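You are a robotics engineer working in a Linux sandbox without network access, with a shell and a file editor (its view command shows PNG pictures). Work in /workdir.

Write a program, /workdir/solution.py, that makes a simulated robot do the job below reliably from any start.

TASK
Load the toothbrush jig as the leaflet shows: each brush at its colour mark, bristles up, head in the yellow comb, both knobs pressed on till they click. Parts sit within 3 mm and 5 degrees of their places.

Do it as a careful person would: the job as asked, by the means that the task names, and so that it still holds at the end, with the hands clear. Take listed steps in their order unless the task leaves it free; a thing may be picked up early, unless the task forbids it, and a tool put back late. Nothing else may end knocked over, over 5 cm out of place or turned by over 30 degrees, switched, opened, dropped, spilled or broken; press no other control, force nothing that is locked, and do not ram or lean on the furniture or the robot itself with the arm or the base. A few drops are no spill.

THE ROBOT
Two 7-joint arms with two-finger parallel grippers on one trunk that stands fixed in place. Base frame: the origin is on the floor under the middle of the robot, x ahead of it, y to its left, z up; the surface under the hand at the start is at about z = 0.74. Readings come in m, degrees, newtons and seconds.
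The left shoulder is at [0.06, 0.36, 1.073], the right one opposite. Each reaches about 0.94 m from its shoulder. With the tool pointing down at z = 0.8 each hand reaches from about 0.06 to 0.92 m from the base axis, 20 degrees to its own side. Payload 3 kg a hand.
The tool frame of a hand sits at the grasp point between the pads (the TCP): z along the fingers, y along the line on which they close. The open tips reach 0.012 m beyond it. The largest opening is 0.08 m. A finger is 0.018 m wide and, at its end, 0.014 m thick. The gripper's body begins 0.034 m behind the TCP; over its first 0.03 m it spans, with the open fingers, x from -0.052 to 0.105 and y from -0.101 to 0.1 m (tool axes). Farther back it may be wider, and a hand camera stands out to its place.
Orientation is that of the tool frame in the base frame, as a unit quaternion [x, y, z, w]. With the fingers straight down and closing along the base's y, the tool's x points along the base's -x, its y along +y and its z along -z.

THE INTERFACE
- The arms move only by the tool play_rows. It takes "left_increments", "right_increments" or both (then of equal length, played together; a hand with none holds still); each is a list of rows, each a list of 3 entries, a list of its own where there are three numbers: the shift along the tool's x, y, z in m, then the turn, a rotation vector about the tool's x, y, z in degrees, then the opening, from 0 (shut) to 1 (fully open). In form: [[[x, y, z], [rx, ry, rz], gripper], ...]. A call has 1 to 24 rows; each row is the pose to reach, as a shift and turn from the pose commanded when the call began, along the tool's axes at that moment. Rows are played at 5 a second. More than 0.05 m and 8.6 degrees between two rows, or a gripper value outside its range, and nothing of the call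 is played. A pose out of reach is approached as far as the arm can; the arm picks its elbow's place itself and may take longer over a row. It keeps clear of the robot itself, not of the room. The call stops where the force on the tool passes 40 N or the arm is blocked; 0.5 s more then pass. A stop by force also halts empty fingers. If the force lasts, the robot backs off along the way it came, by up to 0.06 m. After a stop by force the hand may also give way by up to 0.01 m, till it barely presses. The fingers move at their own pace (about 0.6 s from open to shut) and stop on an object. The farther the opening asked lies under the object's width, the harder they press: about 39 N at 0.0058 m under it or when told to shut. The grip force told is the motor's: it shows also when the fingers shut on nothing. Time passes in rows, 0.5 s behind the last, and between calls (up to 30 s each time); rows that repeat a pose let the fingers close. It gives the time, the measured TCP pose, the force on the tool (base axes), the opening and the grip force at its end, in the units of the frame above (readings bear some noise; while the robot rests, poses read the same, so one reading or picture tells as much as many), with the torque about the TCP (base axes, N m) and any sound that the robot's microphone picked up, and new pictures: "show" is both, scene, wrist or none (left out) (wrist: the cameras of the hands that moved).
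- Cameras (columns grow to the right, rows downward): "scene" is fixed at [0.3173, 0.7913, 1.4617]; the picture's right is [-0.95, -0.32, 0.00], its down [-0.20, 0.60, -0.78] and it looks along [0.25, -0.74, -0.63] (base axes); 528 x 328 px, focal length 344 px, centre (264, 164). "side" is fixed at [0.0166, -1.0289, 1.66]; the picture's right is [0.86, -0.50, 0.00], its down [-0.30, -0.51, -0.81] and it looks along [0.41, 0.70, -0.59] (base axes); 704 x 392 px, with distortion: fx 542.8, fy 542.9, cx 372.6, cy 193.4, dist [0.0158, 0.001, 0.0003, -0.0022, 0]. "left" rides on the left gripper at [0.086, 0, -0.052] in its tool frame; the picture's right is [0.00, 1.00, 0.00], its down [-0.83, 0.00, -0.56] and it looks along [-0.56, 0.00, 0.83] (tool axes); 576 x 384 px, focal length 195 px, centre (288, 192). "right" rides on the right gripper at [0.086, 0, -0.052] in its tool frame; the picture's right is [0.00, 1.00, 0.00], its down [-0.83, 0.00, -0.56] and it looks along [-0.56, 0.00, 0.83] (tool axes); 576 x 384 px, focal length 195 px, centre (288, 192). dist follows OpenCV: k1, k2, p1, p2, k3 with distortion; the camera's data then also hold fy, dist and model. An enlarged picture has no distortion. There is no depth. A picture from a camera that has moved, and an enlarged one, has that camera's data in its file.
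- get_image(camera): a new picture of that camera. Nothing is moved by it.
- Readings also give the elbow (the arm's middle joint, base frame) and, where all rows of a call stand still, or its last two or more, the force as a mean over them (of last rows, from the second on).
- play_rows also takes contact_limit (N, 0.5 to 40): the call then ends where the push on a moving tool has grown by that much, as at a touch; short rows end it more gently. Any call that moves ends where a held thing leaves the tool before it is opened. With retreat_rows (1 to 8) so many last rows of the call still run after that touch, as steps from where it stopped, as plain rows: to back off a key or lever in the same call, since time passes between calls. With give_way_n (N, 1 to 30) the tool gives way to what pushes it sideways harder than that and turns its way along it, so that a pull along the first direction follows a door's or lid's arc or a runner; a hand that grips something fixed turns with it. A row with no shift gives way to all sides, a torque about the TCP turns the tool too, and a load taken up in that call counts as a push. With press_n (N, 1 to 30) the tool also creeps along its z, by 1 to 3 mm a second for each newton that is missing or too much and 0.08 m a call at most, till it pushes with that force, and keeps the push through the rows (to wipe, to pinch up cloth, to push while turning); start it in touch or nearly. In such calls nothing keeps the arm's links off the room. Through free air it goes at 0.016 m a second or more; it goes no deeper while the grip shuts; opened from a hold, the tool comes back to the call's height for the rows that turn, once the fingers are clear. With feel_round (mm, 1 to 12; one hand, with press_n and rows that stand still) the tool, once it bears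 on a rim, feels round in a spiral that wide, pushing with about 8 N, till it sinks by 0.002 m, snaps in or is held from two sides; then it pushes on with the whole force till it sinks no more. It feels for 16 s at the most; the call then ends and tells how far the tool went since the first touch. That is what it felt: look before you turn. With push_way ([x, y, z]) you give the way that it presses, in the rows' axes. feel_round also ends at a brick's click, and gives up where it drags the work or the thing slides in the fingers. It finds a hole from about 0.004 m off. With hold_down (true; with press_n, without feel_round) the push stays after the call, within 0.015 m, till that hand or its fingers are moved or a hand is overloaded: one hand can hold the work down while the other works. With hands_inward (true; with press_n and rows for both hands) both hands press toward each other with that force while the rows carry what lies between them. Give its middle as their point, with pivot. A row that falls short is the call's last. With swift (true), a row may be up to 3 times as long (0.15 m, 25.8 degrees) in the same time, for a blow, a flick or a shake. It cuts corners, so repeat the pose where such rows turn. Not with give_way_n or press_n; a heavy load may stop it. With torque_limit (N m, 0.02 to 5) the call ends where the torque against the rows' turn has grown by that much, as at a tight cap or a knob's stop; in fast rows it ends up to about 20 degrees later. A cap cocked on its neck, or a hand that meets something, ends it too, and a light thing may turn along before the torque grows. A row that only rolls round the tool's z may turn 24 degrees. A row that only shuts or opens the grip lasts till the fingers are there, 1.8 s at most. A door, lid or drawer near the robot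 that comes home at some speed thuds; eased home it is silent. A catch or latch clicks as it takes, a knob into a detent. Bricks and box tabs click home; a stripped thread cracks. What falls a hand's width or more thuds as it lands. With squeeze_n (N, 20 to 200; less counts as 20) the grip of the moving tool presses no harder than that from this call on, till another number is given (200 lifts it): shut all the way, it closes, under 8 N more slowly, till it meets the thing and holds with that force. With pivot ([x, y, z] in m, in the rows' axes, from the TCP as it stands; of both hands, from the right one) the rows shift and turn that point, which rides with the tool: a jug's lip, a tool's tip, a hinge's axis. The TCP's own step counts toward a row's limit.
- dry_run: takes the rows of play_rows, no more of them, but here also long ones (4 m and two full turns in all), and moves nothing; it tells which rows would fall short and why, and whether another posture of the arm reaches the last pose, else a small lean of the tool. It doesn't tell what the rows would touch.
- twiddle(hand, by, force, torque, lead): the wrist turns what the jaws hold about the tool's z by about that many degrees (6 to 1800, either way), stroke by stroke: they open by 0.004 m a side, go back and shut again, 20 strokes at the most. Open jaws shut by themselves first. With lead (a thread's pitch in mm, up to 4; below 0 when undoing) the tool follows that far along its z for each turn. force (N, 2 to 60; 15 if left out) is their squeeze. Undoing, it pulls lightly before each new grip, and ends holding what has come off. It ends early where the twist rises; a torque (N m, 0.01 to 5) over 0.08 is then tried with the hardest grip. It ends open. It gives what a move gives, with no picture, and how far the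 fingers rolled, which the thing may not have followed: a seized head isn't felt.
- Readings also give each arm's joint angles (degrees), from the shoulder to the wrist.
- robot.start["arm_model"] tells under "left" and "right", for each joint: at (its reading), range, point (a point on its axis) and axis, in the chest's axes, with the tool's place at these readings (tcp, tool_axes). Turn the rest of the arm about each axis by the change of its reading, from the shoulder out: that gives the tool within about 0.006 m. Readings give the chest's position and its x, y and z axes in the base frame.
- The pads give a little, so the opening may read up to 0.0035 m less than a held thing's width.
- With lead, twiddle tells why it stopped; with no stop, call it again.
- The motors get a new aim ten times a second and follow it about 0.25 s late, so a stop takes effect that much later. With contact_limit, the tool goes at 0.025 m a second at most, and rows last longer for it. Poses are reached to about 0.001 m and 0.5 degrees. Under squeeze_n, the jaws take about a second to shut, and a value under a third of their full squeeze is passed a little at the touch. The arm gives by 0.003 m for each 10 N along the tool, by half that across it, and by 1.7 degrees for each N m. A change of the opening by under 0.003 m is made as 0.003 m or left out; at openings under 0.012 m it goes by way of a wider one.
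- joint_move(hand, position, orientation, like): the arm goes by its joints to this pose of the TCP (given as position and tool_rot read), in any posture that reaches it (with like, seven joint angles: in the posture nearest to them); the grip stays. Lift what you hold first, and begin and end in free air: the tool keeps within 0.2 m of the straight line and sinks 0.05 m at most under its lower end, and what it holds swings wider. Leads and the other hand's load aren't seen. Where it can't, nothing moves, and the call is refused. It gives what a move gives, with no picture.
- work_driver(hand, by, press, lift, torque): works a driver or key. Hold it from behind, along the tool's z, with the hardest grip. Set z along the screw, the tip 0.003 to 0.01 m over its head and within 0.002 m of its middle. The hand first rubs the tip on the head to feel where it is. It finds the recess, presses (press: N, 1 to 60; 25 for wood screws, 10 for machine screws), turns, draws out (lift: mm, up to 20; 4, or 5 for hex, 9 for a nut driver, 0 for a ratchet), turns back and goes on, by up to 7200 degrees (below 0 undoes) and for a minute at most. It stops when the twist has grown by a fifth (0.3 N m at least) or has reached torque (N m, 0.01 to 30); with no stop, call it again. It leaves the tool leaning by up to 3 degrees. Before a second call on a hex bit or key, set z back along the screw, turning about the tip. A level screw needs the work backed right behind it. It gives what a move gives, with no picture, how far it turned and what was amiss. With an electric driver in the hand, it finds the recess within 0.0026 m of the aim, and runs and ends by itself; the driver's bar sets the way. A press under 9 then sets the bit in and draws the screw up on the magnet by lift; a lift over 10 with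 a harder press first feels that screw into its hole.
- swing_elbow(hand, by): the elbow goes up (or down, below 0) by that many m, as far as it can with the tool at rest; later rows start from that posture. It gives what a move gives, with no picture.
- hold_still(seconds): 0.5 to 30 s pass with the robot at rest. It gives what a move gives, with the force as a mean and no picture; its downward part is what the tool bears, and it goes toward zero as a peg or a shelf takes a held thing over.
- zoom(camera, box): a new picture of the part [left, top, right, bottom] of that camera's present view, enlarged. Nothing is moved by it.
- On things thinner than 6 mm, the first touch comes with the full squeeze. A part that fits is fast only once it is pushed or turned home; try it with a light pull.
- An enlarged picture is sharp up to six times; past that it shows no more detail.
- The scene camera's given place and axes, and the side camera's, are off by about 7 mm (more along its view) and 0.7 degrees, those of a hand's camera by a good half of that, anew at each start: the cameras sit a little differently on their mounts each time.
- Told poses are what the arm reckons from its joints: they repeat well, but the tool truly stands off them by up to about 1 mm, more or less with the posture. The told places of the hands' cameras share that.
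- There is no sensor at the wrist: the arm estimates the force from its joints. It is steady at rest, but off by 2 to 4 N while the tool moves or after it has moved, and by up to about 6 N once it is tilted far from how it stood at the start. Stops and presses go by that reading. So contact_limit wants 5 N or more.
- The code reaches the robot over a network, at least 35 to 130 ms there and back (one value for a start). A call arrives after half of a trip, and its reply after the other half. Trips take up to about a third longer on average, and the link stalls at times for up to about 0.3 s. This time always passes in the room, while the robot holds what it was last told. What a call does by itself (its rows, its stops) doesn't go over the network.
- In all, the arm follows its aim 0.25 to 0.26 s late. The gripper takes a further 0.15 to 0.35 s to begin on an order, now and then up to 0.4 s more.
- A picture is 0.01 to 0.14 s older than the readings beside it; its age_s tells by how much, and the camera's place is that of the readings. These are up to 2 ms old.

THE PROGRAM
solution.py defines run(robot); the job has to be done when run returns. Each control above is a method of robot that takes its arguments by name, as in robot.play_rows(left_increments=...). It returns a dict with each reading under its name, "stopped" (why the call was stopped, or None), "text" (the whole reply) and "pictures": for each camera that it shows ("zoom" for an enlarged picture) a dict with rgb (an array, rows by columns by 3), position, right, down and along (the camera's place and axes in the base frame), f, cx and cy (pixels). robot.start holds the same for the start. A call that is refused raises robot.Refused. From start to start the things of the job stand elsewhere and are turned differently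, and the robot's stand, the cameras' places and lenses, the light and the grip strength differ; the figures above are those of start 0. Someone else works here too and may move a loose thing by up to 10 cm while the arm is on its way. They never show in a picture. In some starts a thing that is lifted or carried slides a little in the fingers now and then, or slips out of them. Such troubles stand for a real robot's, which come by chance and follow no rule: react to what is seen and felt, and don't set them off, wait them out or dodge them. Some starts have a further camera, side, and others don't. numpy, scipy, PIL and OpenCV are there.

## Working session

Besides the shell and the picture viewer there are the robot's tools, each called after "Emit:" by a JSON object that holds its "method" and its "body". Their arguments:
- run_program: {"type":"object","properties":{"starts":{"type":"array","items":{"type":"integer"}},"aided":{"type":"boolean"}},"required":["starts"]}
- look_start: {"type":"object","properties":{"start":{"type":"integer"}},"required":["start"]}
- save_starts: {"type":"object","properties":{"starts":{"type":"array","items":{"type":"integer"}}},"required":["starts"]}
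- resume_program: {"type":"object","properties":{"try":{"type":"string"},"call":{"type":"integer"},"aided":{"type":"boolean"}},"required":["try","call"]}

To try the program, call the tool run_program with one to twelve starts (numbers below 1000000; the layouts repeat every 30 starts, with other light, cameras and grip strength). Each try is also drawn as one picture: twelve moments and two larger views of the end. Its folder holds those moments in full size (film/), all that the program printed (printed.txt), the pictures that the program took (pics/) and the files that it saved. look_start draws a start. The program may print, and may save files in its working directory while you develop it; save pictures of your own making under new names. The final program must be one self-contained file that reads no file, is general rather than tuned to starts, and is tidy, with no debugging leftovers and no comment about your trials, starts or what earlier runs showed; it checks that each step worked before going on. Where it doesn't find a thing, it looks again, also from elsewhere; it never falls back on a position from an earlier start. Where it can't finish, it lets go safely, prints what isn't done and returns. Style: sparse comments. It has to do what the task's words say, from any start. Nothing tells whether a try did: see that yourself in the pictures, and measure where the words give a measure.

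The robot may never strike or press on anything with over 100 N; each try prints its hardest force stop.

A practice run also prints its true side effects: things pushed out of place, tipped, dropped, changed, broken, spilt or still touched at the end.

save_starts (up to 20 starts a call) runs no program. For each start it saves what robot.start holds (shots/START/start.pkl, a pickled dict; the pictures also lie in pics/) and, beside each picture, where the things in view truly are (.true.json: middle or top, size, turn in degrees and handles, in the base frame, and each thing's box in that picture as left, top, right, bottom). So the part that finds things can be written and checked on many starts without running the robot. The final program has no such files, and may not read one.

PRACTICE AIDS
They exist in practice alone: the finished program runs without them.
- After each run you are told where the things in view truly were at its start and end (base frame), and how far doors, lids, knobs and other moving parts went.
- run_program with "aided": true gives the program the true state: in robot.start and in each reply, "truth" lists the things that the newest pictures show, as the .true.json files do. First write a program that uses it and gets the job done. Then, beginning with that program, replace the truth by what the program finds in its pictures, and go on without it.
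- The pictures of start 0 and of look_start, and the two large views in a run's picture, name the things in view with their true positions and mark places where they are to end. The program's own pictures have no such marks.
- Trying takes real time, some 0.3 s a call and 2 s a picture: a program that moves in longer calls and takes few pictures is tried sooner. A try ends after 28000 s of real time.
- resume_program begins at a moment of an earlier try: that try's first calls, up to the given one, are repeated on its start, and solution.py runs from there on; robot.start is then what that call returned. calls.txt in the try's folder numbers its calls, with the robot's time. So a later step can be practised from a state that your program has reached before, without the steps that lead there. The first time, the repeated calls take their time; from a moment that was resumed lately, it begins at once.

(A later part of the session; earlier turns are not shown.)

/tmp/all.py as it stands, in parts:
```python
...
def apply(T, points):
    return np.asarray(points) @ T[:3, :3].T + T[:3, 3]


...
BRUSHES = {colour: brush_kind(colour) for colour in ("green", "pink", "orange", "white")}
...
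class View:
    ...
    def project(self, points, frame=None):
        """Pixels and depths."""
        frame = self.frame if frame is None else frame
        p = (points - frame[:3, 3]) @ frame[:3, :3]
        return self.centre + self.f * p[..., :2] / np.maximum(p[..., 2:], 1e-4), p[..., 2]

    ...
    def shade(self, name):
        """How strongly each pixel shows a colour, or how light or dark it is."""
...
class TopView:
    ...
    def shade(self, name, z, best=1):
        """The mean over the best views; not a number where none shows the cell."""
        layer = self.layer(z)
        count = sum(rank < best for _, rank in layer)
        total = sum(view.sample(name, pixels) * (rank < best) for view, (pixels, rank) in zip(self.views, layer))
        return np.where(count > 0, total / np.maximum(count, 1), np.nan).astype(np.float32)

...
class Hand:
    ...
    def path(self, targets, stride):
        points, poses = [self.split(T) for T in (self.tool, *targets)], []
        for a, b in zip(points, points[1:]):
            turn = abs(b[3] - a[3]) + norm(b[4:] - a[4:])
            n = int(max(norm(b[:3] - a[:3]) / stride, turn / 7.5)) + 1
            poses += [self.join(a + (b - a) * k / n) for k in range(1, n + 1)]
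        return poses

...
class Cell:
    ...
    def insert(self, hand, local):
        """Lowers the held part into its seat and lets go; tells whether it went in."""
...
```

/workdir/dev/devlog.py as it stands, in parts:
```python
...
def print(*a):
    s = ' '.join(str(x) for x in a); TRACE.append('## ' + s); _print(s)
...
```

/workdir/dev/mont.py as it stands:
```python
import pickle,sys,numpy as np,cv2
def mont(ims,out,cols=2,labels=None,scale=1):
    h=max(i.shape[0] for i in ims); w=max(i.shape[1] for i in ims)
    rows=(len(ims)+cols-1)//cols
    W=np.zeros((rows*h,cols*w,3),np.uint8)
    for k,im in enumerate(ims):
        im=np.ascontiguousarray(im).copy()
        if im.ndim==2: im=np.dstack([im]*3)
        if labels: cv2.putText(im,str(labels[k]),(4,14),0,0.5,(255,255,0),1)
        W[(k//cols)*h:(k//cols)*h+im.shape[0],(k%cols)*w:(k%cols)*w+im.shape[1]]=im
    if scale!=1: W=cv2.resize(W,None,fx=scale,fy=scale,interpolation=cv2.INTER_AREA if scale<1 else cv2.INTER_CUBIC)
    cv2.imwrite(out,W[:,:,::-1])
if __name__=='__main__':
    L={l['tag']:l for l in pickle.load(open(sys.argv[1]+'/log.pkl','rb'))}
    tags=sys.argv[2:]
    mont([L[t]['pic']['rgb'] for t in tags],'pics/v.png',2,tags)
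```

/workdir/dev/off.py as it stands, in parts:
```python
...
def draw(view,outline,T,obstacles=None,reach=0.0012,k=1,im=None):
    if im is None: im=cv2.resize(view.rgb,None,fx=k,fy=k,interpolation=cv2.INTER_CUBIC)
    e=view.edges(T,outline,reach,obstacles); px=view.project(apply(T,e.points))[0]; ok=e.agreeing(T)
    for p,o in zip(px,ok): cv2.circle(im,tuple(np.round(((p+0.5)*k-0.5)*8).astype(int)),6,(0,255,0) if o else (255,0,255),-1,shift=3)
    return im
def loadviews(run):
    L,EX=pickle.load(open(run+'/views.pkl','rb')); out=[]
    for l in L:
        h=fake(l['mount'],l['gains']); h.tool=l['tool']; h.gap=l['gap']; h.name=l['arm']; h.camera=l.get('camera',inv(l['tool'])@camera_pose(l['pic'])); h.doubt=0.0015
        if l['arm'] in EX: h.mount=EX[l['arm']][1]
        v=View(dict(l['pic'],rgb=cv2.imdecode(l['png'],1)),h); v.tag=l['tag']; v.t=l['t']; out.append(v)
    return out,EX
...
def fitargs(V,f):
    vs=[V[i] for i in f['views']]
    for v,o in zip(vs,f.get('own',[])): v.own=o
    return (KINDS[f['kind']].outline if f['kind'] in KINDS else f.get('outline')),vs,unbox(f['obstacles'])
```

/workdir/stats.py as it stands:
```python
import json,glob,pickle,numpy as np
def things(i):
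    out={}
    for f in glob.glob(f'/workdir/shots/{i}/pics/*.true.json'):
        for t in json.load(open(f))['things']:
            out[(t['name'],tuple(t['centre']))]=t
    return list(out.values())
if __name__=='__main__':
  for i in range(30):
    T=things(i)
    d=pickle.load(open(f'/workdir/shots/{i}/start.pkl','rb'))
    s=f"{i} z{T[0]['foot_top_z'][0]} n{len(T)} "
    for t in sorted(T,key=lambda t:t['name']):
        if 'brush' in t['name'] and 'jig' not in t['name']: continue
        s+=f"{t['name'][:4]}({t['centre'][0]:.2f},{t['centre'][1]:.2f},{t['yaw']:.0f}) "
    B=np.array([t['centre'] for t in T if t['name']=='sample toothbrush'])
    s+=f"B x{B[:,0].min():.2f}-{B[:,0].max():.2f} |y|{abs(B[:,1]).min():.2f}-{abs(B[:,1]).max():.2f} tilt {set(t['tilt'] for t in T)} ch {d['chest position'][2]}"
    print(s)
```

```bash
cd /workdir/dev; cat p6_job.py
```

```text
# ---------------------------------------------------------------- the job

HOVER = 55 * MM
TABLE_GUESS = 0.74


def in_place(seat, T):
    off = inv(seat) @ T
    return (np.abs(off[:3, 3]) < np.array((2.2, 2.2, 3.5)) * MM).all() and (np.abs(angles(off)) < 2).all()


class Cell:
    """The two hands and what they know of the table."""

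    def __init__(self, robot):
        self.hands = [Hand(robot, "left"), Hand(robot, "right")]
        self.jig, self.marks, self.fixed, self.parts, self.doubts = None, [], [], [], []

    @property
    def table(self):
        return self.jig[2, 3] - PLATE

    def seated(self, *sorts):
        return [part for part in self.parts if part.seat is not None and part.kind.sort in sorts]

    def loose(self, kind):
        return [part for part in self.parts if part.seat is None and part.kind.upright is kind]

    def propped(self, part):
        level_on_table = abs(part.T[2, 3] - self.table) < 2 * MM and abs(angles(part.T)[1]) < 1
        return not (level_on_table and part.kind in part.kind.upright.stances)

    def fallen(self, part):
        return part.kind is not part.kind.upright or self.propped(part)

    def things(self, *without):
        return [(part.T, part.kind.solid) for part in self.parts if part not in without]

    def room(self, *without):
        return Room(self.table, self.fixed + self.doubts + self.things(*without))

    def rooms(self, part):
        """What is in the way of taking a part, and of seating it: the fingers fit between the brushes."""
        return self.room(part), self.room(part, *self.seated("brush"))

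    def cover(self, *without):
        return Boxes([(self.jig, WALLS + POSTS)] + self.things(*without))

    # Moving about

    def park(self, hand):
        goal = tool_pose(0.62, 0.61 * hand.side, hand.shoulder[2] - 0.12)
        if norm((hand.tool - goal)[:3, 3]) > 0.02:
            rise = hand.within_reach(raised(hand.tool, np.clip(goal[2, 3] - 0.05 - hand.tool[2, 3], 0, 0.12)))
            self.carry(hand, rise, goal)
            hand.unwind()

    def carry(self, hand, *goals, **options):
        arrived = hand.move(*goals, **options)
        hand.check_grip()
        if not arrived:
            raise Trouble(f"the {hand.name} hand was stopped on its way")

    def travel(self, hand, goal, gap=None):
        """Goes to a pose over whatever lies between, with the other hand out of the way."""
        self.park(self.hands[hand is self.hands[0]])
        room, load = self.room(hand.part), hand.part and (hand.part.kind.boxes, inv(hand.hold))
        width = round(max(hand.gap, gap or 0), 3)
        ends = min(12 * MM, *(room.spare(T, width, load) - 0.5 * MM for T in (hand.tool, goal)))
        for height in self.table + np.array((0, 70, 85, 100, 120, 150, 200)) * MM:
            way = [raised(T, max(0.0, height - T[2, 3])) for T in (hand.tool, goal)]
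            if all(room.spare(T, width, load) > ends for T in hand.path(way, 0.012)[len(hand.path(way[:1], 0.012)):]):
                break
        self.carry(hand, *way, goal, gap=gap)
        hand.unwind()

    # Looking

    def find_jig(self):
        hand = self.hands[0]
        self.park(self.hands[1])
        for x, y in ((0.58, 0.08), (0.62, -0.05), (0.6, 0.25), (0.48, 0.05)):
            self.carry(hand, tool_pose(x, y, TABLE_GUESS + 0.26), gap=OPEN)
            view = hand.look()
            jig = spot_jig([view], TABLE_GUESS + PLATE)
            if jig is not None:
                self.jig, agreement = fit([("light", PLATE_RIM), ("not light", SOCKETS)], jig, [view], FLAT, None, (8, 4, 2))
                self.marks = read_marks([view], fit([("not light", SOCKETS)], self.jig, [view], SHIFTS, None, (4, 2))[0])
                note("jig", show(self.jig), agreement, self.marks)
                if agreement > 0.4:
                    return
        raise Lost("the jig was not found")

    def study(self, hand):
        """Calibrates a hand's camera on the jig."""
        s, (x, y, z), views = hand.side, self.jig[:3, 3], []
        self.park(self.hands[hand is self.hands[0]])
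        for extra in (0.0, 0.03):
            for T, ends in ((tool_pose(x - 0.01, y + 0.05 * s, z + 0.15), (1, -1)),
                            (tool_pose(x - 0.05, y + 0.05 * s, z + 0.13, 60 * s), (s,)),
                            (tool_pose(x - 0.08, y + 0.10 * s, z + 0.12, 0, -25), (s,)),
                            (tool_pose(x - 0.05, y + 0.14 * s, z + 0.14, -45 * s, 20), (s,)),
                            (tool_pose(x + 0.05, y + 0.13 * s, z + 0.14, -90 * s), (s, -s))):
                self.carry(hand, hand.within_reach(raised(T, extra)), gap=OPEN)
                views += [hand.look(apply(self.jig, block((-125, 70), (60 * e, 185 * e), (0,)))) for e in ends]
            hand.jig, agreement = calibrate(hand, views, self.jig, jig_outline(self.marks))
            note(hand.name, show(hand.jig), agreement, show(hand.mount))
            if agreement > 0.7:
                hand.doubt = 1.5 * MM
                return views
        raise Lost(f"the {hand.name} camera could not be calibrated")

    def overview(self, hand, shift=0.0):
        """Views of a hand's side of the table."""
        s, (x, y, z), views = hand.side, self.jig[:3, 3] + (shift, shift * hand.side, shift), []
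        self.park(self.hands[hand is self.hands[0]])
        for T in (tool_pose(x + 0.05, y + 0.13 * s, z + 0.14, -90 * s), tool_pose(x + 0.06, y + 0.28 * s, z + 0.25),
                  tool_pose(x - 0.11, y + 0.32 * s, z + 0.25), tool_pose(x - 0.24, y + 0.2 * s, z + 0.25, 0, 14)):
            T = hand.within_reach(T)
            self.carry(hand, hand.within_reach(raised(hand.tool, max(0.0, z + 0.13 - hand.tool[2, 3]))), T, gap=OPEN)
            views.append(hand.look())
        return views

    def missing(self, kind):
        return [wanted for wanted, _ in self.steps()].count(kind) - sum(part.kind.upright is kind for part in self.parts)

    def take_stock(self, views, before):
        """Finds the loose parts; one that has moved since before may have tumbled, and gets a closer look."""
        self.parts = [part for part in self.parts if part.seat is not None]
        area = (0.6, self.jig[1, 3]), (0.44, 0.72)
        top, kinds = TopView(views, *area, self.cover()), (*COMBS.values(), BAR, *BRUSHES.values(), KNOB)
        for kind in filter(self.missing, kinds):
            self.parts += [Part(kind, T) for T in
                           detect(top, kind, self.missing(kind), self.table, [(self.jig, JIG_SOLID)] + self.things())]
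        for part in [part for part in self.parts if before and part.seat is None]:
            if not any(old.kind is part.kind and norm((old.T - part.T)[:3, 3]) < 4 * MM for old in before):
                self.parts.remove(part)
                if not self.examine(part.kind, part.T @ pose(z=part.kind.back / 2)):
                    self.parts.append(part)
        for kind in filter(self.missing, kinds):
            for line in rummage(kind, self.single_out(kind, views), *area, self.table)[:3]:
                if self.missing(kind):
                    self.examine(kind, line)
        return not any(map(self.missing, kinds))

    def survey(self, views=None):
        before, self.doubts = self.parts, []
        views = views or [view for hand in self.hands for view in self.overview(hand)]
        if not self.take_stock(views, before):
            self.take_stock([view for hand in self.hands[::-1] for view in self.overview(hand, 0.06)] + views, self.parts)

    def single_out(self, kind, views):
        alike = (kind.colour, "blue") if kind.colour == "white" else (kind.colour,)
        known = [(part.T, part.kind.solid) for part in self.parts if part.kind.colour in alike]
        for view in views:
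            view.single_out(kind.colour, known + self.fixed[1:] + [(self.jig, [mark(y, -1) for y in SLOTS])])
        return views

    def nearer_hand(self, T):
        return self.hands[int(T[1, 3] < self.jig[1, 3] / 2)]

    def look_from(self, hand, tool, points=None):
        tool = hand.within_reach(tool)
        while self.room().spare(tool, OPEN) < 10 * MM:
            tool = hand.within_reach(pose(-0.01, 0, 0.01) @ tool)
        self.travel(hand, tool, OPEN)
        return hand.look(points)

    def examine(self, kind, line):
        """Looks from all round at what lies along a line, and notes it if it is a part of this kind."""
        hand, reach = self.nearer_hand(line), kind.half / MM + 25
        points = apply(line, block((-reach, reach), (-30, 30), (-20, 30)))
        tools = [tool_pose(*line[:2, 3], self.table + 0.1 + 0.4 * kind.half, angles(line)[0] + yaw) for yaw in (0, 90, 180, 270)]
        tools = sorted((T for T in tools if hand.spare_turn(T) > 16), key=lambda T: hand.split(T)[3])
        views = [self.look_from(hand, T, points) for T in tools]
        line = trace(kind, line, self.single_out(kind, views))
        note("trace", show(line))
        stance, T, agreement = recognise(kind, line, views, hand.jig[2, 3] - PLATE, self.cover())
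        known = [part for part in self.parts if part.kind.upright is kind]
        if agreement < 0.56 or any(norm((part.T - T)[:3, 3]) < 10 * MM for part in known):
            return False
        if stance is LYING_KNOB:
            T = min(T, T @ pose(yaw=180), key=lambda S: abs(wrap(angles(S)[0] - hand.bearing(S) + 45 * hand.side)))
        if kind is KNOB:
            yaw = angles(T)[0] * (stance is LYING_KNOB)
            view = self.look_from(hand, tool_pose(*T[:2, 3], T[2, 3] + 0.07, yaw), apply(T, block((-20, 20), (-20, 20), (0, 20))))
            T = fit(stance.outline, T, [view], ROUND, None, (3, 1.5))[0]
            if stance is LYING_KNOB and not hollow(T @ stance.stance, view):
                T = T @ pose(yaw=180)
            if stance is KNOB and hollow(raised(T, KNOB.top), view):
                stance = UPTURNED_KNOB
        note("examine", kind.name, show(stance.stance)[3:], agreement, show(T))
        self.parts.append(Part(stance, T))
        return True

    def seek(self, part):
        """Looks for a part round the place where it is expected."""
        self.parts.remove(part)
        kind, (x, y) = part.kind.upright, part.T[:2, 3]
        view = self.look_from(self.nearer_hand(part.T), tool_pose(x - 0.03, y, self.table + 0.22))
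        lines = rummage(kind, self.single_out(kind, [view]), (x, y), (kind.half + 0.1,) * 2, self.table)
        if not any(self.examine(kind, line) for line in lines[:2]):
            raise Trouble(f"the {kind.name} is not where it should be")

    def prepare(self):
        self.find_jig()
        close, views = [], []
        for hand in self.hands:
            close += self.study(hand)
            self.marks = read_marks(close, hand.jig)
            note(self.marks)
            views += self.overview(hand)
        self.jig = self.hands[0].jig.copy()
        self.jig[:3, 3] = np.mean([hand.jig[:3, 3] for hand in self.hands], 0)
        self.fixed = [(self.jig, JIG_SOLID)]
        leaflet = spot_leaflet(views, self.jig)
        if leaflet is None:
            leaflet = spot_leaflet(views + self.overview(self.hands[1], 0.06), self.jig)
        if leaflet is not None:
            self.fixed.append((leaflet @ LEAFLET_LEAN, LEAFLET))
        self.survey(views)

    def sight(self, hand, part, tool, gap):
        """Goes over a loose part and measures it from close by; the bar is also seen from over a hole."""
        views, over = [], raised(tool, HOVER)
        if part.kind is BAR:
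            way = part.T[:3, 0] * np.sign(part.T[:3, 0] @ tool[:3, 0])
            for T in (pose(*way * shift) @ over for shift in (0.11, 0.08, -0.13, -0.09)):
                if not views and self.room().approach(hand, T, gap) >= 0:
                    self.travel(hand, T, gap)
                    views.append(hand.look(apply(part.T, BAR.corners)))
        self.travel(hand, over, gap)
        views.append(hand.look(apply(part.T, part.kind.corners)))
        if not self.propped(part):
            part.T[2, 3] = hand.jig[2, 3] - PLATE
        T, agreement = fit(part.kind.outline, part.T, views, ROUND if part.kind.sort == "knob" else FLAT, self.cover(part),
                           (10, 5, 2.5, 1.2))
        note("sight", part.kind.name, round(agreement, 2), show(T), show(inv(part.T) @ T))
        if agreement < (0.4 if self.fallen(part) else 0.6):
            self.parts.remove(part)
            raise Trouble(f"the {part.kind.name} is not where it was")
        part.T = T

    def gauge(self, hand):
        """Measures how the part sits in the hand, as far as the camera can tell; gives the view."""
        kind, T = hand.part.kind, hand.tool @ inv(hand.hold)
        view = hand.look()
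        if kind.sort != "knob":
            S, agreement = fit_level(kind.outline, T, [view], None, (7, 3, 1.5, 1), FLAT[kind is BAR:])
            note("gauge", kind.name, round(agreement, 2), show(inv(T) @ S))
            T, hand.hold = S, inv(S) @ hand.tool
        view.own.append((T, kind.solid))
        return view

    def aim(self, hand, local, height, offset=None):
        """Measures the jig and the held part from this posture; gives the part's seat."""
        views = []
        if offset is not None:
            self.travel(hand, hand.within_reach(pose(*offset) @ raised(hand.jig @ local @ hand.hold, height)))
            views.append(self.gauge(hand))
        self.travel(hand, raised(hand.jig @ local @ hand.hold, height))
        views.append(self.gauge(hand))
        combs = self.seated("comb") if hand.part.kind.sort == "brush" else []
        outline = jig_outline(self.marks) + [(shade, [apply(comb.seat, piece) for piece in pieces])
                                             for comb in combs for shade, pieces in comb.kind.outline[:1]]
        jig, agreement = fit(outline, hand.jig, views, FLAT if offset is None else SHIFTS, self.cover(hand.part, *combs),
                             (2.5, 1.2))
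        note("aim", round(agreement, 2), show(inv(hand.jig) @ jig))
        return (jig if agreement > 0.5 else hand.jig) @ local

    def check(self, hand, part):
        """Whether a part lies in its seat."""
        view = hand.look(apply(part.T, part.kind.corners))
        if part.kind is KNOB:
            S, agreement = fit(KNOB.outline, part.T, [view], (0, 1, 2))
        else:
            S, agreement = fit_level(part.kind.outline, part.T, [view], freedom=FLAT[part.kind is BAR:])
        seat, part.T = part.T, S
        note("check", part.kind.name, round(agreement, 2), show(inv(seat) @ S))
        if agreement < 0.55 and part.kind is not KNOB:
            raise Trouble(f"the {part.kind.name} is not where it was put")
        return in_place(seat, S)

    # Handling

    def pick(self, hand, part, grasp):
        self.sight(hand, part, part.T @ grasp.approach, grasp.gap + 0.02)
        self.take(hand, part, grasp.approach, grasp.hold, grasp.gap)

    def take(self, hand, part, approach, hold, gap):
        goal = part.T @ approach
        self.carry(hand, raised(goal, part.kind.top + 4 * MM), gap=gap)
        if hand.touch(goal, 7) and hand.tool[2, 3] > goal[2, 3] + 2.5 * MM:
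            raise Trouble(f"the fingers met something beside the {part.kind.name}")
        hand.grip(0.0)
        if not 0.4 * part.kind.width < hand.gap < part.kind.width + 5 * MM:
            raise Trouble(f"the {part.kind.name} was not gripped")
        x, _, z = apply(inv(goal), hand.tool[:3, 3])
        hand.part, hand.hold = part, hold @ pose(x, 0, z)
        self.carry(hand, raised(hand.tool, 0.04), stride=0.015)

    def lower(self, hand, T, height):
        """Lowers the held part from this height until it touches; gives how far it stays above T."""
        self.carry(hand, raised(T @ hand.hold, height), stride=0.015)
        hand.touch(raised(T @ hand.hold, -1.5 * MM))
        return hand.height(T)

    def wiggle(self, hand, seat, along, across):
        """Feels for the seat along a small rectangle, with a light push."""
        loop = [(1, -1), (1, -1 / 3), (1, 1 / 3), (1, 1), (-1, 1), (-1, 1 / 3), (-1, -1 / 3), (-1, -1)]
        hand.press(4, [seat[:3, :3] @ (x * along * MM, y * across * MM, 0) for x, y in loop * 2 + [(0, 0)] * 3])
        return hand.height(seat)

    def release(self, hand, T, slack=5 * MM):
        hand.part.T, hand.part = T, None
        hand.grip(hand.gap + 2 * slack)
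        self.carry(hand, raised(hand.tool, 0.025), stride=0.012)
        self.carry(hand, raised(hand.tool, HOVER - 0.025), gap=0.045)

    def put_down(self, hand, T):
        self.gauge(hand)
        self.travel(hand, raised(T @ hand.hold, 0.04))
        self.gauge(hand)
        if self.lower(hand, T, 14 * MM) > 7 * MM:
            self.doubts.append((T, hand.part.kind.solid))
            raise Trouble(f"something lies under the {hand.part.kind.name}")
        self.release(hand, T)

    def drag(self, hand, part, tool, shift):
        local = inv(part.T) @ tool
        self.sight(hand, part, tool, 0.04)
        tool = part.T @ local
        self.carry(hand, raised(tool, 8 * MM), gap=0.0)
        hand.touch(raised(tool, -4 * MM))
        hand.press(5, [(0, 0, 0)] * 3 + list(np.linspace((0, 0, 0), shift, int(norm(shift) / (6 * MM)) + 2)))
        self.carry(hand, raised(hand.tool, HOVER), gap=0.05)
        part.T = pose(*shift * 0.9) @ part.T
        self.seek(part)

    def hand_over(self, part, righted, giver, first, give, taker, second):
        """One hand takes the part across its sides from the other, and lays it down."""
        self.pick(giver, part, first)
        self.gauge(giver)
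        self.carry(giver, giver.within_reach(raised(giver.tool, give[2, 3] - giver.tool[2, 3])), give)
        T = giver.tool @ inv(giver.hold) @ part.kind.stance @ inv(righted.stance)
        take = T @ second.hold
        self.carry(taker, take @ pose(z=-0.12), gap=righted.width + 0.022)
        self.carry(taker, take @ pose(z=-0.035), stride=0.02)
        if not taker.touch(take, 8):
            taker.grip(0.0)
        if not 0.4 * righted.width < taker.gap < righted.width + 8 * MM:
            taker.move(take, gap=0.04)
            taker.move(take @ pose(z=-0.12))
            raise Trouble(f"the {taker.name} hand did not get the {righted.name}")
        giver.grip(giver.gap + 0.02)
        giver.part, taker.part, taker.hold, part.kind = None, part, second.hold, righted
        self.carry(giver, giver.tool @ pose(z=-0.12), stride=0.02)
        self.lay_aside(taker)
        self.seek(part)

    def lay_aside(self, hand):
        part, seat = hand.part, self.jig @ self.open_steps()[0][1]
        part.T = hand.tool @ inv(hand.hold)
        stop = plan_stop(self.hands, *self.rooms(part), part, seat, hand, hand.hold)
        if stop is None:
            raise Lost(f"there is no room to lay the {part.kind.name} down")
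        self.put_down(hand, stop)

    def right(self, part, seat, righted=None):
        """Gives a tumbled part a quarter turn; tells whether there was a way."""
        if part.kind.sort != "knob":
            righted = righted or part.kind.righted
            plan = plan_handover(self.hands, self.room(part), part, righted)
            if plan:
                note("handover", plan[0].name, [(g.along, g.pitch, g.roll) for g in (plan[1], plan[4])], show(plan[2]))
                self.hand_over(part, righted, *plan)
            return bool(plan)
        plan = plan_tilt(self.hands, *self.rooms(part), part, seat, -1 if righted else 1)
        if plan:
            hand, grasp, hold, stop = plan
            note("tilt", hand.name, grasp.pitch, show(hold @ DOWN), show(stop))
            self.pick(hand, part, grasp)
            hand.hold = hold
            self.put_down(hand, stop)
            self.seek(part)
        return bool(plan)

    def insert(self, hand, local):
        """Lowers the held part into its seat and lets go; tells whether it went in."""
        kind, back = hand.part.kind, (hand.jig @ local @ hand.hold)[:3, 0]
        if kind is KNOB:
            seat = self.aim(hand, local, 24 * MM, (0, 0, 0.04))
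            if self.lower(hand, seat, 18 * MM) > 7 * MM:
                hand.press(8, feel_round=4)
            home = hand.height(seat) < 7 * MM
        elif kind is BAR:
            seat = self.aim(hand, local, 36 * MM, back * 0.11 + (0, 0, 0.025))
            home = self.lower(hand, seat, 29 * MM) < 5 * MM
            for along in (0.7, 2, 3.2):
                home = home or self.wiggle(hand, seat, along, 2) < 5 * MM
        elif kind.sort == "comb":
            seat = self.aim(hand, local, 16 * MM, back * 0.09 + hand.jig[:3, :3] @ (-0.8 * local[0, 3], 0, 0.052))
            home = self.lower(hand, seat, 11 * MM) < 1.8 * MM
            for size in (1.3, 1.8, 2.5):
                home = home or self.wiggle(hand, seat, size, 1.5 * size) < 2.2 * MM
        else:
            seat = self.aim(hand, local, 22 * MM)
            home = self.lower(hand, seat, 13 * MM) < 2.5 * MM
        if home:
            self.release(hand, seat, 1.8 * MM if kind.sort == "brush" else 4 * MM)
        else:
            self.carry(hand, raised(hand.tool, 0.025), stride=0.012)
        return home

    def click(self, hand, knob, clicks):
        """Presses a knob on with the shut fingertips."""
        yaw = hand.split(hand.tool)[3]
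        top = tool_pose(*apply(knob.T, (0, 0, KNOB.top + 12 * MM)), yaw)
        self.carry(hand, raised(top, 0.03), gap=0.0)
        self.carry(hand, raised(top, 7 * MM), stride=0.012)
        hand.touch(raised(top, -2 * MM))
        for force in (18, 25, 30):
            if hand.clicks == clicks:
                hand.press(force)
        self.carry(hand, raised(top, 0.02), stride=0.01)
        self.carry(hand, raised(top, 0.04), gap=0.045)
        if hand.clicks == clicks:
            raise Trouble("the knob did not click")

    def fit_in(self, hand, part, local):
        """Seats the held part, and takes it up again while it lies askew."""
        clicks = hand.clicks
        for again in range(3):
            if again:
                self.take_back(part)
            if not (self.insert(hand, local) or self.insert(hand, local)):
                raise Trouble(f"the {part.kind.name} did not go in")
            part.grip = hand, hand.hold
            if part.kind is KNOB:
                self.click(hand, part, clicks)
            if self.check(hand, part) or part.kind is KNOB:
                part.seat = local
                return
        raise Lost(f"the {part.kind.name} stays askew in its seat")

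    def take_back(self, part):
        hand, hold = part.grip
        part.seat = None
        self.take(hand, part, hold, hold, part.kind.width + 4 * MM)

    def inspect(self):
        """Looks over the brushes once more before the bar goes on."""
        for hand in self.hands:
            brushes = [part for part in self.seated("brush") if part.seat[1, 3] * hand.side > 0]
            view = self.look_from(hand, tool_pose(*apply(self.jig, (0.0, 0.07 * hand.side, 0.13))),
                                  np.vstack([apply(part.T, part.kind.corners) for part in brushes]))
            for part in brushes:
                T, agreement = fit(part.kind.outline, hand.jig @ part.seat, [view])
                note("inspect", part.kind.name, round(agreement, 2), show(inv(hand.jig @ part.seat) @ T))
                if agreement < 0.6 or not in_place(hand.jig @ part.seat, T):
                    (placer, hold), local = part.grip, part.seat
                    part.T, part.seat = placer.jig @ local, None
                    self.travel(placer, raised(part.T @ hold, HOVER), 0.045)
                    if not self.check(placer, part):
                        self.take_back(part)
                        self.fit_in(placer, part, local)
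                    part.seat = local

    def advance(self, kind, seat):
        """Seats a part of this kind, or rights one, or brings one to where it can be taken."""
        parts = sorted(self.loose(kind), key=lambda part: norm((part.T - seat)[:3, 3]) if kind is KNOB else -part.T[1, 3])
        if not parts:
            raise Trouble(f"no {kind.name} is in sight")
        fallen = [part for part in parts if self.fallen(part)]
        if any(self.right(part, seat) for part in fallen if not self.propped(part)):
            return
        for part in parts * (not fallen):
            plan = plan_direct(self.hands, *self.rooms(part), part, seat)
            if plan:
                _, hand, grasp, target = plan
                note("direct", part.kind.name, hand.name, grasp.along, grasp.pitch, grasp.roll, grasp.gap)
                self.pick(hand, part, grasp)
                self.fit_in(hand, part, inv(self.jig) @ target)
                return
        for part in fallen or parts:
            plan = plan_relay(self.hands, *self.rooms(part), part, seat)
            if plan:
                hand, grasp, stop = plan
                note("relay", part.kind.name, hand.name, grasp.along, grasp.pitch, grasp.roll, grasp.skew, grasp.gap, show(stop))
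                self.pick(hand, part, grasp)
                self.put_down(hand, stop)
                if fallen or grasp.skew:
                    self.seek(part)
                return
        for part in fallen or parts:
            plan = plan_drag(self.hands, self.room(part), part)
            if plan:
                hand, tool, shift = plan
                note("drag", part.kind.name, hand.name, show(tool), shift)
                self.drag(hand, part, tool, shift)
                return
        raise Trouble(f"no {kind.name} is within reach")

    def free(self, hand):
        """Lays down what a hand holds, or takes the empty hand off the work."""
        if hand.part:
            hand.move(raised(hand.tool, 0.04), stride=0.015)
            hand.check_grip()
            self.lay_aside(hand)
        elif hand.tool[2, 3] < TABLE_GUESS + 0.1:
            hand.grip(hand.gap + 4 * MM)
            hand.move(raised(hand.tool, HOVER), stride=0.015)

    def clear(self):
        for hand in sorted(self.hands, key=lambda hand: hand.part is not None):
            self.free(hand)

    def steps(self):
        yield from ((COMBS[colour], pose(COMB_X[colour] * MM, yaw=90)) for colour in COMBS)
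        yield from ((BRUSHES[colour], pose(0, y * MM, COMB_FLOOR * MM)) for colour, y in zip(self.marks, SLOTS))
        yield BAR, pose(POST_X * MM, 0, SHOULDER * MM, 90)
        yield from ((KNOB, pose(POST_X * MM, y * MM, SHOULDER * MM + BAR.top)) for y in (POST_Y, -POST_Y))

    def open_steps(self):
        seats = [part.seat[:3, 3] for part in self.parts if part.seat is not None]
        return [(kind, local) for kind, local in self.steps() if all(norm(seat - local[:3, 3]) > MM for seat in seats)]

    def work(self):
        troubled, inspected, tries = False, False, collections.Counter()
        while steps := self.open_steps():
            kind, local = steps[0]
            tries[len(steps)] += 1 + troubled
            TAG[0] = kind.name
            if tries[len(steps)] > 18:
                raise Lost(f"the {kind.name} could not be seated")
            try:
                if troubled:
                    self.clear()
                    self.survey()
                    troubled = False
                if kind is BAR and not inspected:
                    self.inspect()
                    inspected = True
                self.advance(kind, self.jig @ local)
            except Trouble as trouble:
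                print(f"Looking again: {trouble}.")
                troubled = True

    def leave(self):
        """Sets down whatever a hand still holds and parks both."""
        for hand in self.hands:
            with contextlib.suppress(Trouble, Lost, hand.robot.Refused):
                self.free(hand)
            with contextlib.suppress(Trouble, hand.robot.Refused):
                if hand.part:
                    hand.touch(raised(hand.tool, self.table - hand.tool[2, 3]))
                    self.release(hand, hand.tool @ inv(hand.hold))
                self.park(hand)


def run(robot):
    cell = Cell(robot)
    try:
        cell.prepare()
        EXTRA.update({h.name: (h.jig, h.mount) for h in cell.hands})
        cell.work()
        print("The jig is loaded.")
    except (Trouble, Lost, robot.Refused) as reason:
        left = ", ".join(kind.name for kind, _ in cell.open_steps()) if cell.parts else "all parts"
        print(f"Giving up: {reason}. Not loaded: {left}.")
    cell.leave()
```

```bash
cd /workdir/dev; cat vf.py; echo ----; cat mg.py; echo ----; cat t_drop.py; echo ----; cat off.py; echo ---; cat tr.sh sm.sh; ls ../runs | tail -20
```

```text
from off import *
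V,EX=loadviews('/workdir/runs/'+sys.argv[1])
if len(sys.argv)==2 or not sys.argv[2].isdigit():
    print(' '.join(f"{i}:{f['kind'][:7]}/{len(f['freedom'])}/v{f['views'][-1]}/{f['a']:.2f}" for i,f in fitlist(EX,(sys.argv+[None])[2]) if f['views'][-1]>21 or len(sys.argv)>3))
else:
    ims=[];lab=[]
    for i in map(int,sys.argv[2:]):
        f=EX['fits'][i]; O,vs,ob=fitargs(V,f)
        O=O or jig_outline('green green pink white white white white pink orange orange'.split())
        for v in vs: ims.append(draw(v,O,f['S'],ob,k=1)); lab.append(f"{i} {f['kind']} v{V.index(v)} {f['a']:.2f}")
    mont(ims,'/workdir/pics/v.png',3 if len(ims)>4 else 2,lab)
----
import sys,re,glob,ast,numpy as np
for r in sorted(g for p in sys.argv[1:] for g in glob.glob('/workdir/runs/'+p+'*')):
    try: L=open(r+'/trace.txt').read().split('\n')
    except: print(r,'no trace'); continue
    out=[]; t=0; offs=0
    for l in L:
        if not l.startswith('#'):
            t=l.split()[0]
            if 'limit at 40' in l or 'blocked' in l or 'short' in l: out.append(f'{t}:STOP '+l.split('|')[-1][:70])
            continue
        w=l.split(); a=lambda i: float(w[i]); V=[ast.literal_eval(x) for x in re.findall(r'\[[-\d., e]+\]',l)]
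        if w[0]=='##' and 'loaded.' not in l: out.append(f'{t}:'+' '.join(w[3:])[:45])
        elif w[1]=='sight' and 0<a(4)<0.68: out.append(f'{t}:sight {w[2]} {w[3]} {w[4]}')
        elif w[1]=='gauge' and (a(4)<0.5 or max(map(abs,V[0][:3]))>4 or max(map(abs,V[0][3:]))>3): out.append(f'{t}:gauge {w[2]} {w[3]} {w[4]} {np.round(V[0]).astype(int).tolist()}')
        elif w[1] in('check','inspect') and (a(4)<0.65 or max(map(abs,V[0][:2]))>1.8 or abs(V[0][2])>2.8 or max(map(abs,V[0][3:]))>1.5): out.append(f'{t}:{w[1]} {w[2]} {w[3]} {w[4]} {np.round(V[0],1).tolist()}')
        elif w[1]=='aim' and (a(2)<0.6 or max(map(abs,V[0][:3]))>2): out.append(f'{t}:aim {w[2]} {np.round(V[0],1).tolist()}')
        elif w[1]=='examine': 
            g=float(l.split(']')[1].split()[0])
            if g<0.7 or any(V[0]) or abs(V[1][2]-740)>2: out.append(f'{t}:exam {w[2]} {w[3]} {V[0]} {g:.2f} {np.round(V[1]).astype(int).tolist()}')
        elif w[1] in('left','right') and float(l.split(']')[1].split()[0])<0.8: out.append(f'cal {w[1]} '+l.split(']')[1].split()[0])
        elif w[1]=='leaflet' and (a(2)<0.5 or a(3)<0.3): out.append(f'leaflet {w[2][:4]} {w[3][:4]}')
        elif w[1] in('handover','tilt'): out.append(w[1])
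        elif len(w)>4 and w[2] in('comb','bar','brush','knob') and 1.05<a(3)+a(4)<1.3 and a(3)>0.6: out.append(f'det {w[1]} {w[2]} {w[3][:4]} {w[4]}')
        if w[1]=='off':
            offs+=1
            if offs>1 and V[0][2]<3 or offs>2: out.append(f'{t}:wig{offs}')
        elif w[1] in('aim','gauge'): offs=0
    print(r[-11:],' | '.join(out).replace(', ',','))
----


def run(robot):
    c = Cell(robot); c.prepare(); EXTRA.update({h.name: (h.jig, h.mount) for h in c.hands}); EXTRA['truth'] = []
    rng = np.random.default_rng(int(c.jig[0, 3] * 1e7))
    for part in list(c.parts):
        opts = sorted(itertools.islice(options(c.hands, c.room(part), part.kind, part.T, 4), 10), key=lambda o: o[0])
        if not opts: continue
        _, hand, grasp = opts[0]
        try:
            c.pick(hand, part, grasp)
            way = (c.jig - part.T)[:3, 3] * (1, 1, 0); way /= norm(way)
            goal = pose(*way * 0.06) @ raised(hand.tool, 0.045) @ pose(yaw=rng.uniform(-15, 15))
            hand.part = None
            poses = hand.path([raised(hand.tool, 0.045), goal], 0.04)
            rows = []
            for k, T in enumerate(poses):
                s = inv(hand.tool) @ T
                rows.append([s[:3, 3].tolist(), Rotation.from_matrix(s[:3, :3]).as_rotvec(degrees=True).tolist(), 0.6 if k >= 1 else 0.0])
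            hand.opening = 0.048
            hand.read(robot.play_rows(**{hand.name + '_increments': rows}))
            x, y = part.T[:2, 3]
            c.carry(hand, hand.within_reach(tool_pose(min(x, 0.8) - 0.03, y, c.table + 0.2)), gap=OPEN)
            r = robot.get_image(camera=hand.name); v = hand.view(r['pictures'][hand.name])
            EXTRA['truth'].append((v.index, part.kind.name, r.get('truth')))
            tr = r.get('truth'); tr = tr[hand.name] if isinstance(tr, dict) and hand.name in tr else tr
            tr = tr['things'] if isinstance(tr, dict) else tr
            word = {'knob': 'push', 'keeper bar': 'keeper', 'blue comb': 'handle', 'yellow comb': 'neck'}.get(part.kind.name, 'sample')
            t = min((t for t in tr if t['name'].startswith(word)), key=lambda t: norm(np.array(t['centre'][:2]) - (x, y)))
            print(part.kind.name, grasp.along, v.index, t['centre'], t['yaw'], t['tilt'], t['foot_top_z'])
            part.T = pose(*t['centre'][:2], c.table, t['yaw'])
        except (Trouble, ValueError) as t:
            print(t); hand.part = None; hand.move(raised(hand.tool, 0.08), gap=0.05)
    EXTRA['final'] = [v.index for hand in c.hands for v in c.overview(hand)]
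----
"""offline helpers"""
import sys,glob,pickle,types,time,json
sys.path.insert(0,'/workdir/dev'); sys.path.insert(0,'/workdir')
from mont import mont
src=''.join(open(f).read() for f in sorted(glob.glob('/workdir/dev/p[0-9]*.py')))
exec(compile(src,'/tmp/all.py','exec'),globals()); open('/tmp/all.py','w').write(src)
np.set_printoptions(precision=3,suppress=True,linewidth=170)
NOTES=[]
def note(*a): NOTES.append(' '.join(str(x) for x in a))
def show(T): return np.round(np.r_[T[:3, 3] * 1000, angles(T)], 1).tolist()
def fake(mount=None,gains=None):
    return types.SimpleNamespace(mount=np.eye(4) if mount is None else mount,gains=np.ones(3,np.float32) if gains is None else gains,doubt=0.004,tool=np.eye(4),gap=0.08)
def mkview(l,hand):
    T=np.eye(4); T[:3,:3]=Rotation.from_quat(l['q']).as_matrix(); T[:3,3]=l['p']
    hand.tool=T; hand.gap=l['gap']; v=View(l['pic'],hand); v.tag=l.get('tag'); return v
def draw(view,outline,T,obstacles=None,reach=0.0012,k=1,im=None):
    if im is None: im=cv2.resize(view.rgb,None,fx=k,fy=k,interpolation=cv2.INTER_CUBIC)
    e=view.edges(T,outline,reach,obstacles); px=view.project(apply(T,e.points))[0]; ok=e.agreeing(T)
    for p,o in zip(px,ok): cv2.circle(im,tuple(np.round(((p+0.5)*k-0.5)*8).astype(int)),6,(0,255,0) if o else (255,0,255),-1,shift=3)
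    return im
def loadviews(run):
    L,EX=pickle.load(open(run+'/views.pkl','rb')); out=[]
    for l in L:
        h=fake(l['mount'],l['gains']); h.tool=l['tool']; h.gap=l['gap']; h.name=l['arm']; h.camera=l.get('camera',inv(l['tool'])@camera_pose(l['pic'])); h.doubt=0.0015
        if l['arm'] in EX: h.mount=EX[l['arm']][1]
        v=View(dict(l['pic'],rgb=cv2.imdecode(l['png'],1)),h); v.tag=l['tag']; v.t=l['t']; out.append(v)
    return out,EX
from stats import things
def truthkind(t):
    return {'handle comb':COMBS['blue'],'neck comb':COMBS['yellow'],'keeper bar':BAR,'push knob':KNOB}.get(t['name'])
STOCK=[(COMBS['blue'],1),(COMBS['yellow'],1),(BAR,1),(KNOB,2),(BRUSHES['green'],2),(BRUSHES['pink'],2),(BRUSHES['orange'],2),(BRUSHES['white'],4)]

KINDS={k.name+(str(n) if n else ''):k for b in [*BRUSHES.values(), *COMBS.values(), BAR, KNOB] for n,k in enumerate(b.stances)}
def unbox(d):
    if d is None: return None
    b=Boxes.__new__(Boxes); b.__dict__.update(d); return b
def fitlist(EX,kind=None):
    return [(i,f) for i,f in enumerate(EX['fits']) if kind is None or kind in f['kind']]
def fitargs(V,f):
    vs=[V[i] for i in f['views']]
    for v,o in zip(vs,f.get('own',[])): v.own=o
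    return (KINDS[f['kind']].outline if f['kind'] in KINDS else f.get('outline')),vs,unbox(f['obstacles'])
---
#!/bin/bash
# tr.sh run from to : trace without joints
awk -v a=$2 -v b=$3 '{ if ($1+0>0) t=$1+0; if (t>=a && t<=b) print }' /workdir/runs/$1/trace.txt | sed -E 's/ q \[[^]]*\]//; s/, /,/g' | cut -c1-${4:-230}
#!/bin/bash
# sm.sh run [filter] : notes, one line per action
grep '^#' /workdir/runs/$1/trace.txt | grep -v '^#  err' | sed -n '/^#  \(direct\|relay\|drag\)/,$p' | sed 's/, /,/g; s/-0\.0\b/0/g; s/^#  //' | awk '{ if ($1=="direct"||$1=="relay"||$1=="drag") printf "\n"; printf "%s | ", $0 }' | sed -E 's/ brush//g; s/sight [a-z]* *[a-z]* ([0-9.]*) \[[^]]*\]/S \1/g; s/(gauge|check) [a-z]+( comb| bar)? /\1 /g; s/(\.[0-9])[0-9]([],])/\1\2/g; s/(\.[0-9][0-9])[0-9]+/\1/g; s/,0(\.0)?\]/]/g' | grep -E "${2:-.}"; echo
032_start24
032_start25
032_start28
032_start7
033_start30
033_start33
033_start34
033_start41
033_start42
033_start43
033_start44
033_start46
034_start35
034_start47
034_start49
034_start50
034_start53
034_start56
034_start57
034_start59
```

```bash
cd /workdir/dev; mkdir -p v3; cp p[0-9]*.py v3/; python3 vf.py 034_start59 44 45
```

```text
(no output)
```

View /workdir/pics/v.png

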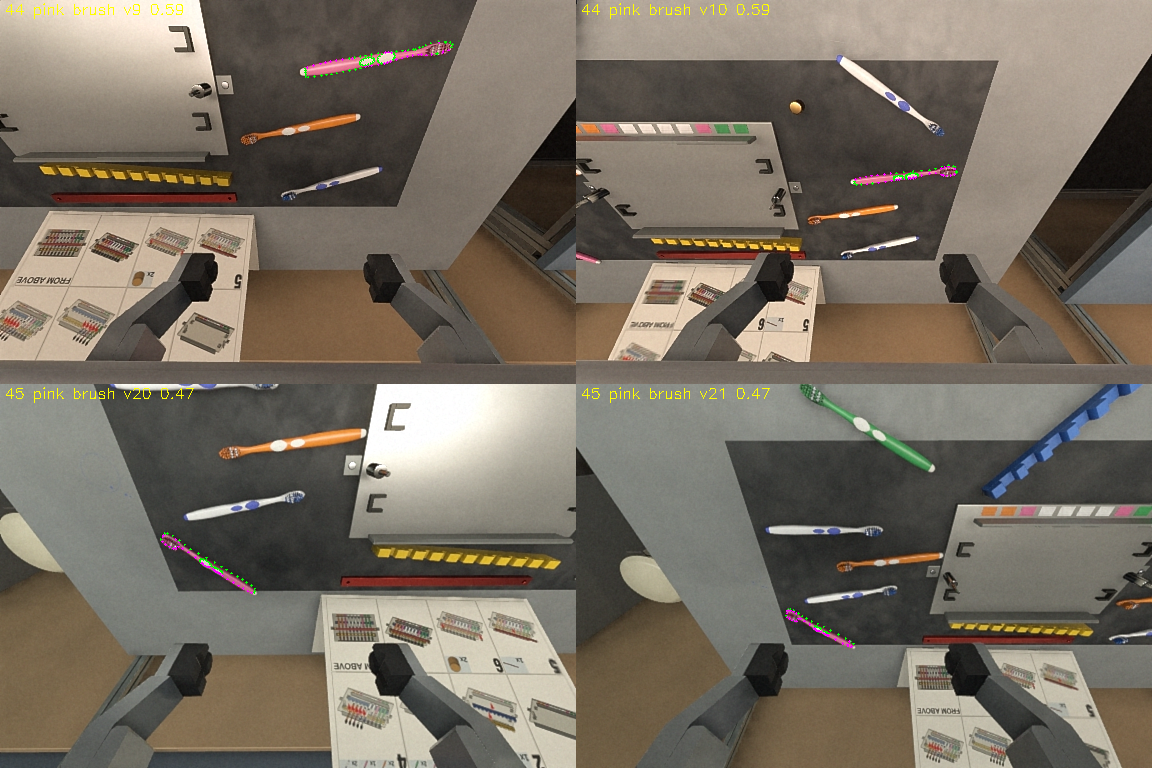

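```bash
cd /workdir/dev; cat > /tmp/z.py <<'E'
import sys; sys.path.insert(0,'/workdir/dev')
from off import *
V,EX=loadviews('/workdir/runs/034_start59')
ims=[];lab=[]
for i in (44,45):
    f=EX['fits'][i]; O,vs,ob=fitargs(V,f)
    v=vs[0]; px=v.project(apply(f['S'],BRUSHES['pink'].corners))[0]; c=px.mean(0).astype(int)
    k=4
    im=draw(v,O,f['S'],ob,k=k)
    sh=cv2.resize(np.repeat((np.clip(v.shade('pink'),0,1)*400).clip(0,255).astype(np.uint8)[...,None],3,2),None,fx=k,fy=k,interpolation=cv2.INTER_CUBIC)
    sh=draw(v,O,f['S'],ob,k=k,im=sh.copy())
    for a in (im,sh):
        ims.append(a[(c[1]-40)*k:(c[1]+40)*k,(c[0]-80)*k:(c[0]+80)*k].copy()); lab.append(str(i))
mont(ims,'/workdir/pics/v.png',2,lab)
E
python3 /tmp/z.py
```

```text
(no output)
```

View /workdir/pics/v.png

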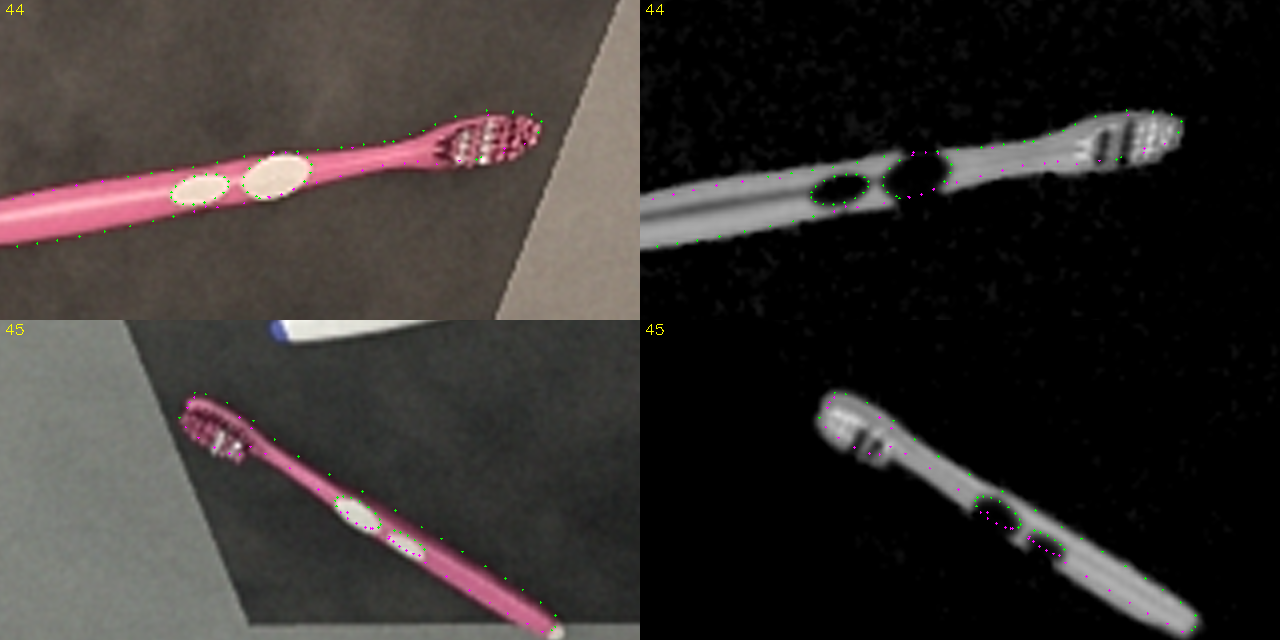

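```bash
cd /workdir/runs; cat 03[234]*/trace.txt | grep -E '^#  (green|pink|orange|white|blue|yellow|red|brass) (brush|comb|bar|knob) [0-9]' | awk '{k=$2" "$3; n[k]++; if(!(k in ms)||$4<ms[k])ms[k]=$4; if(!(k in ma)||$5<ma[k])ma[k]=$5; s=$4+$5; if(!(k in mt)||s<mt[k])mt[k]=s} END{for(k in n)print k,n[k],"minscore",ms[k],"minagree",ma[k],"minsum",mt[k]}'; grep -E '^#  (green|pink|orange|white|blue|yellow|red|brass) (brush|comb|bar|knob) [0-9]' 03[234]*/trace.txt | awk '$4+$5<1.3{print}' | cut -c1-140
```

```text
brass knob 71 minscore 0.800000011920929 minagree 0.66 minsum 1.58
white brush 128 minscore 0.6399999856948853 minagree 0.24 minsum 0.88
green brush 56 minscore 0.6000000238418579 minagree 0.46 minsum 1.28
orange brush 70 minscore 0.75 minagree 0.52 minsum 1.44
yellow comb 27 minscore 0.8199999928474426 minagree 0.34 minsum 1.16
pink brush 65 minscore 0.6399999856948853 minagree 0.39 minsum 1.24
red bar 35 minscore 1.0 minagree 0.86 minsum 1.86
blue comb 25 minscore 0.9700000286102295 minagree 0.73 minsum 1.72
032_start25/trace.txt:#  pink brush 0.8399999737739563 0.46 [844.0, -288.47, 739.41, -115.22, -0.0, 0.0]
032_start25/trace.txt:#  pink brush 0.8299999833106995 0.47 [844.21, -288.86, 739.41, -115.33, -0.0, 0.0]
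033_start34/trace.txt:#  white brush 0.6399999856948853 0.24 [492.36, -116.82, 740.2, 100.17, -0.0, 0.0]
033_start41/trace.txt:#  pink brush 0.6399999856948853 0.6 [666.82, 369.69, 739.62, 100.72, -0.0, 0.0]
033_start44/trace.txt:#  pink brush 0.8100000023841858 0.48 [844.35, -262.35, 741.23, -85.28, -0.0, 0.0]
034_start56/trace.txt:#  pink brush 0.8500000238418579 0.43 [819.28, -304.04, 740.06, -86.0, -0.0, 0.0]
034_start56/trace.txt:#  yellow comb 0.8199999928474426 0.34 [534.21, 30.75, 740.06, 89.1, -0.0, 0.0]
034_start56/trace.txt:#  pink brush 0.8299999833106995 0.45 [819.63, -303.87, 740.06, -85.73, -0.0, 0.0]
034_start56/trace.txt:#  green brush 0.8199999928474426 0.46 [496.78, 0.2, 740.06, -82.39, -0.0, 0.0]
034_start56/trace.txt:#  pink brush 0.8500000238418579 0.44 [819.79, -303.28, 740.06, -85.88, -0.0, 0.0]
034_start59/trace.txt:#  pink brush 0.8100000023841858 0.47 [844.31, -360.69, 740.18, -130.85, -0.0, 0.0]
```

```bash
cd /workdir/dev; python3 vf.py 034_start35 150; cp /workdir/pics/v.png /workdir/pics/v1.png; python3 vf.py 034_start49 118 119; python3 - <<'E'
import cv2,numpy as np
a=cv2.imread('/workdir/pics/v1.png'); b=cv2.imread('/workdir/pics/v.png'); print(a.shape,b.shape)
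w=max(a.shape[1],b.shape[1]); pad=lambda x: np.pad(x,((0,0),(0,w-x.shape[1]),(0,0)))
cv2.imwrite('/workdir/pics/v.png',np.vstack([pad(a),pad(b)]))
E
```

```text
(384, 1152, 3) (384, 1152, 3)
```

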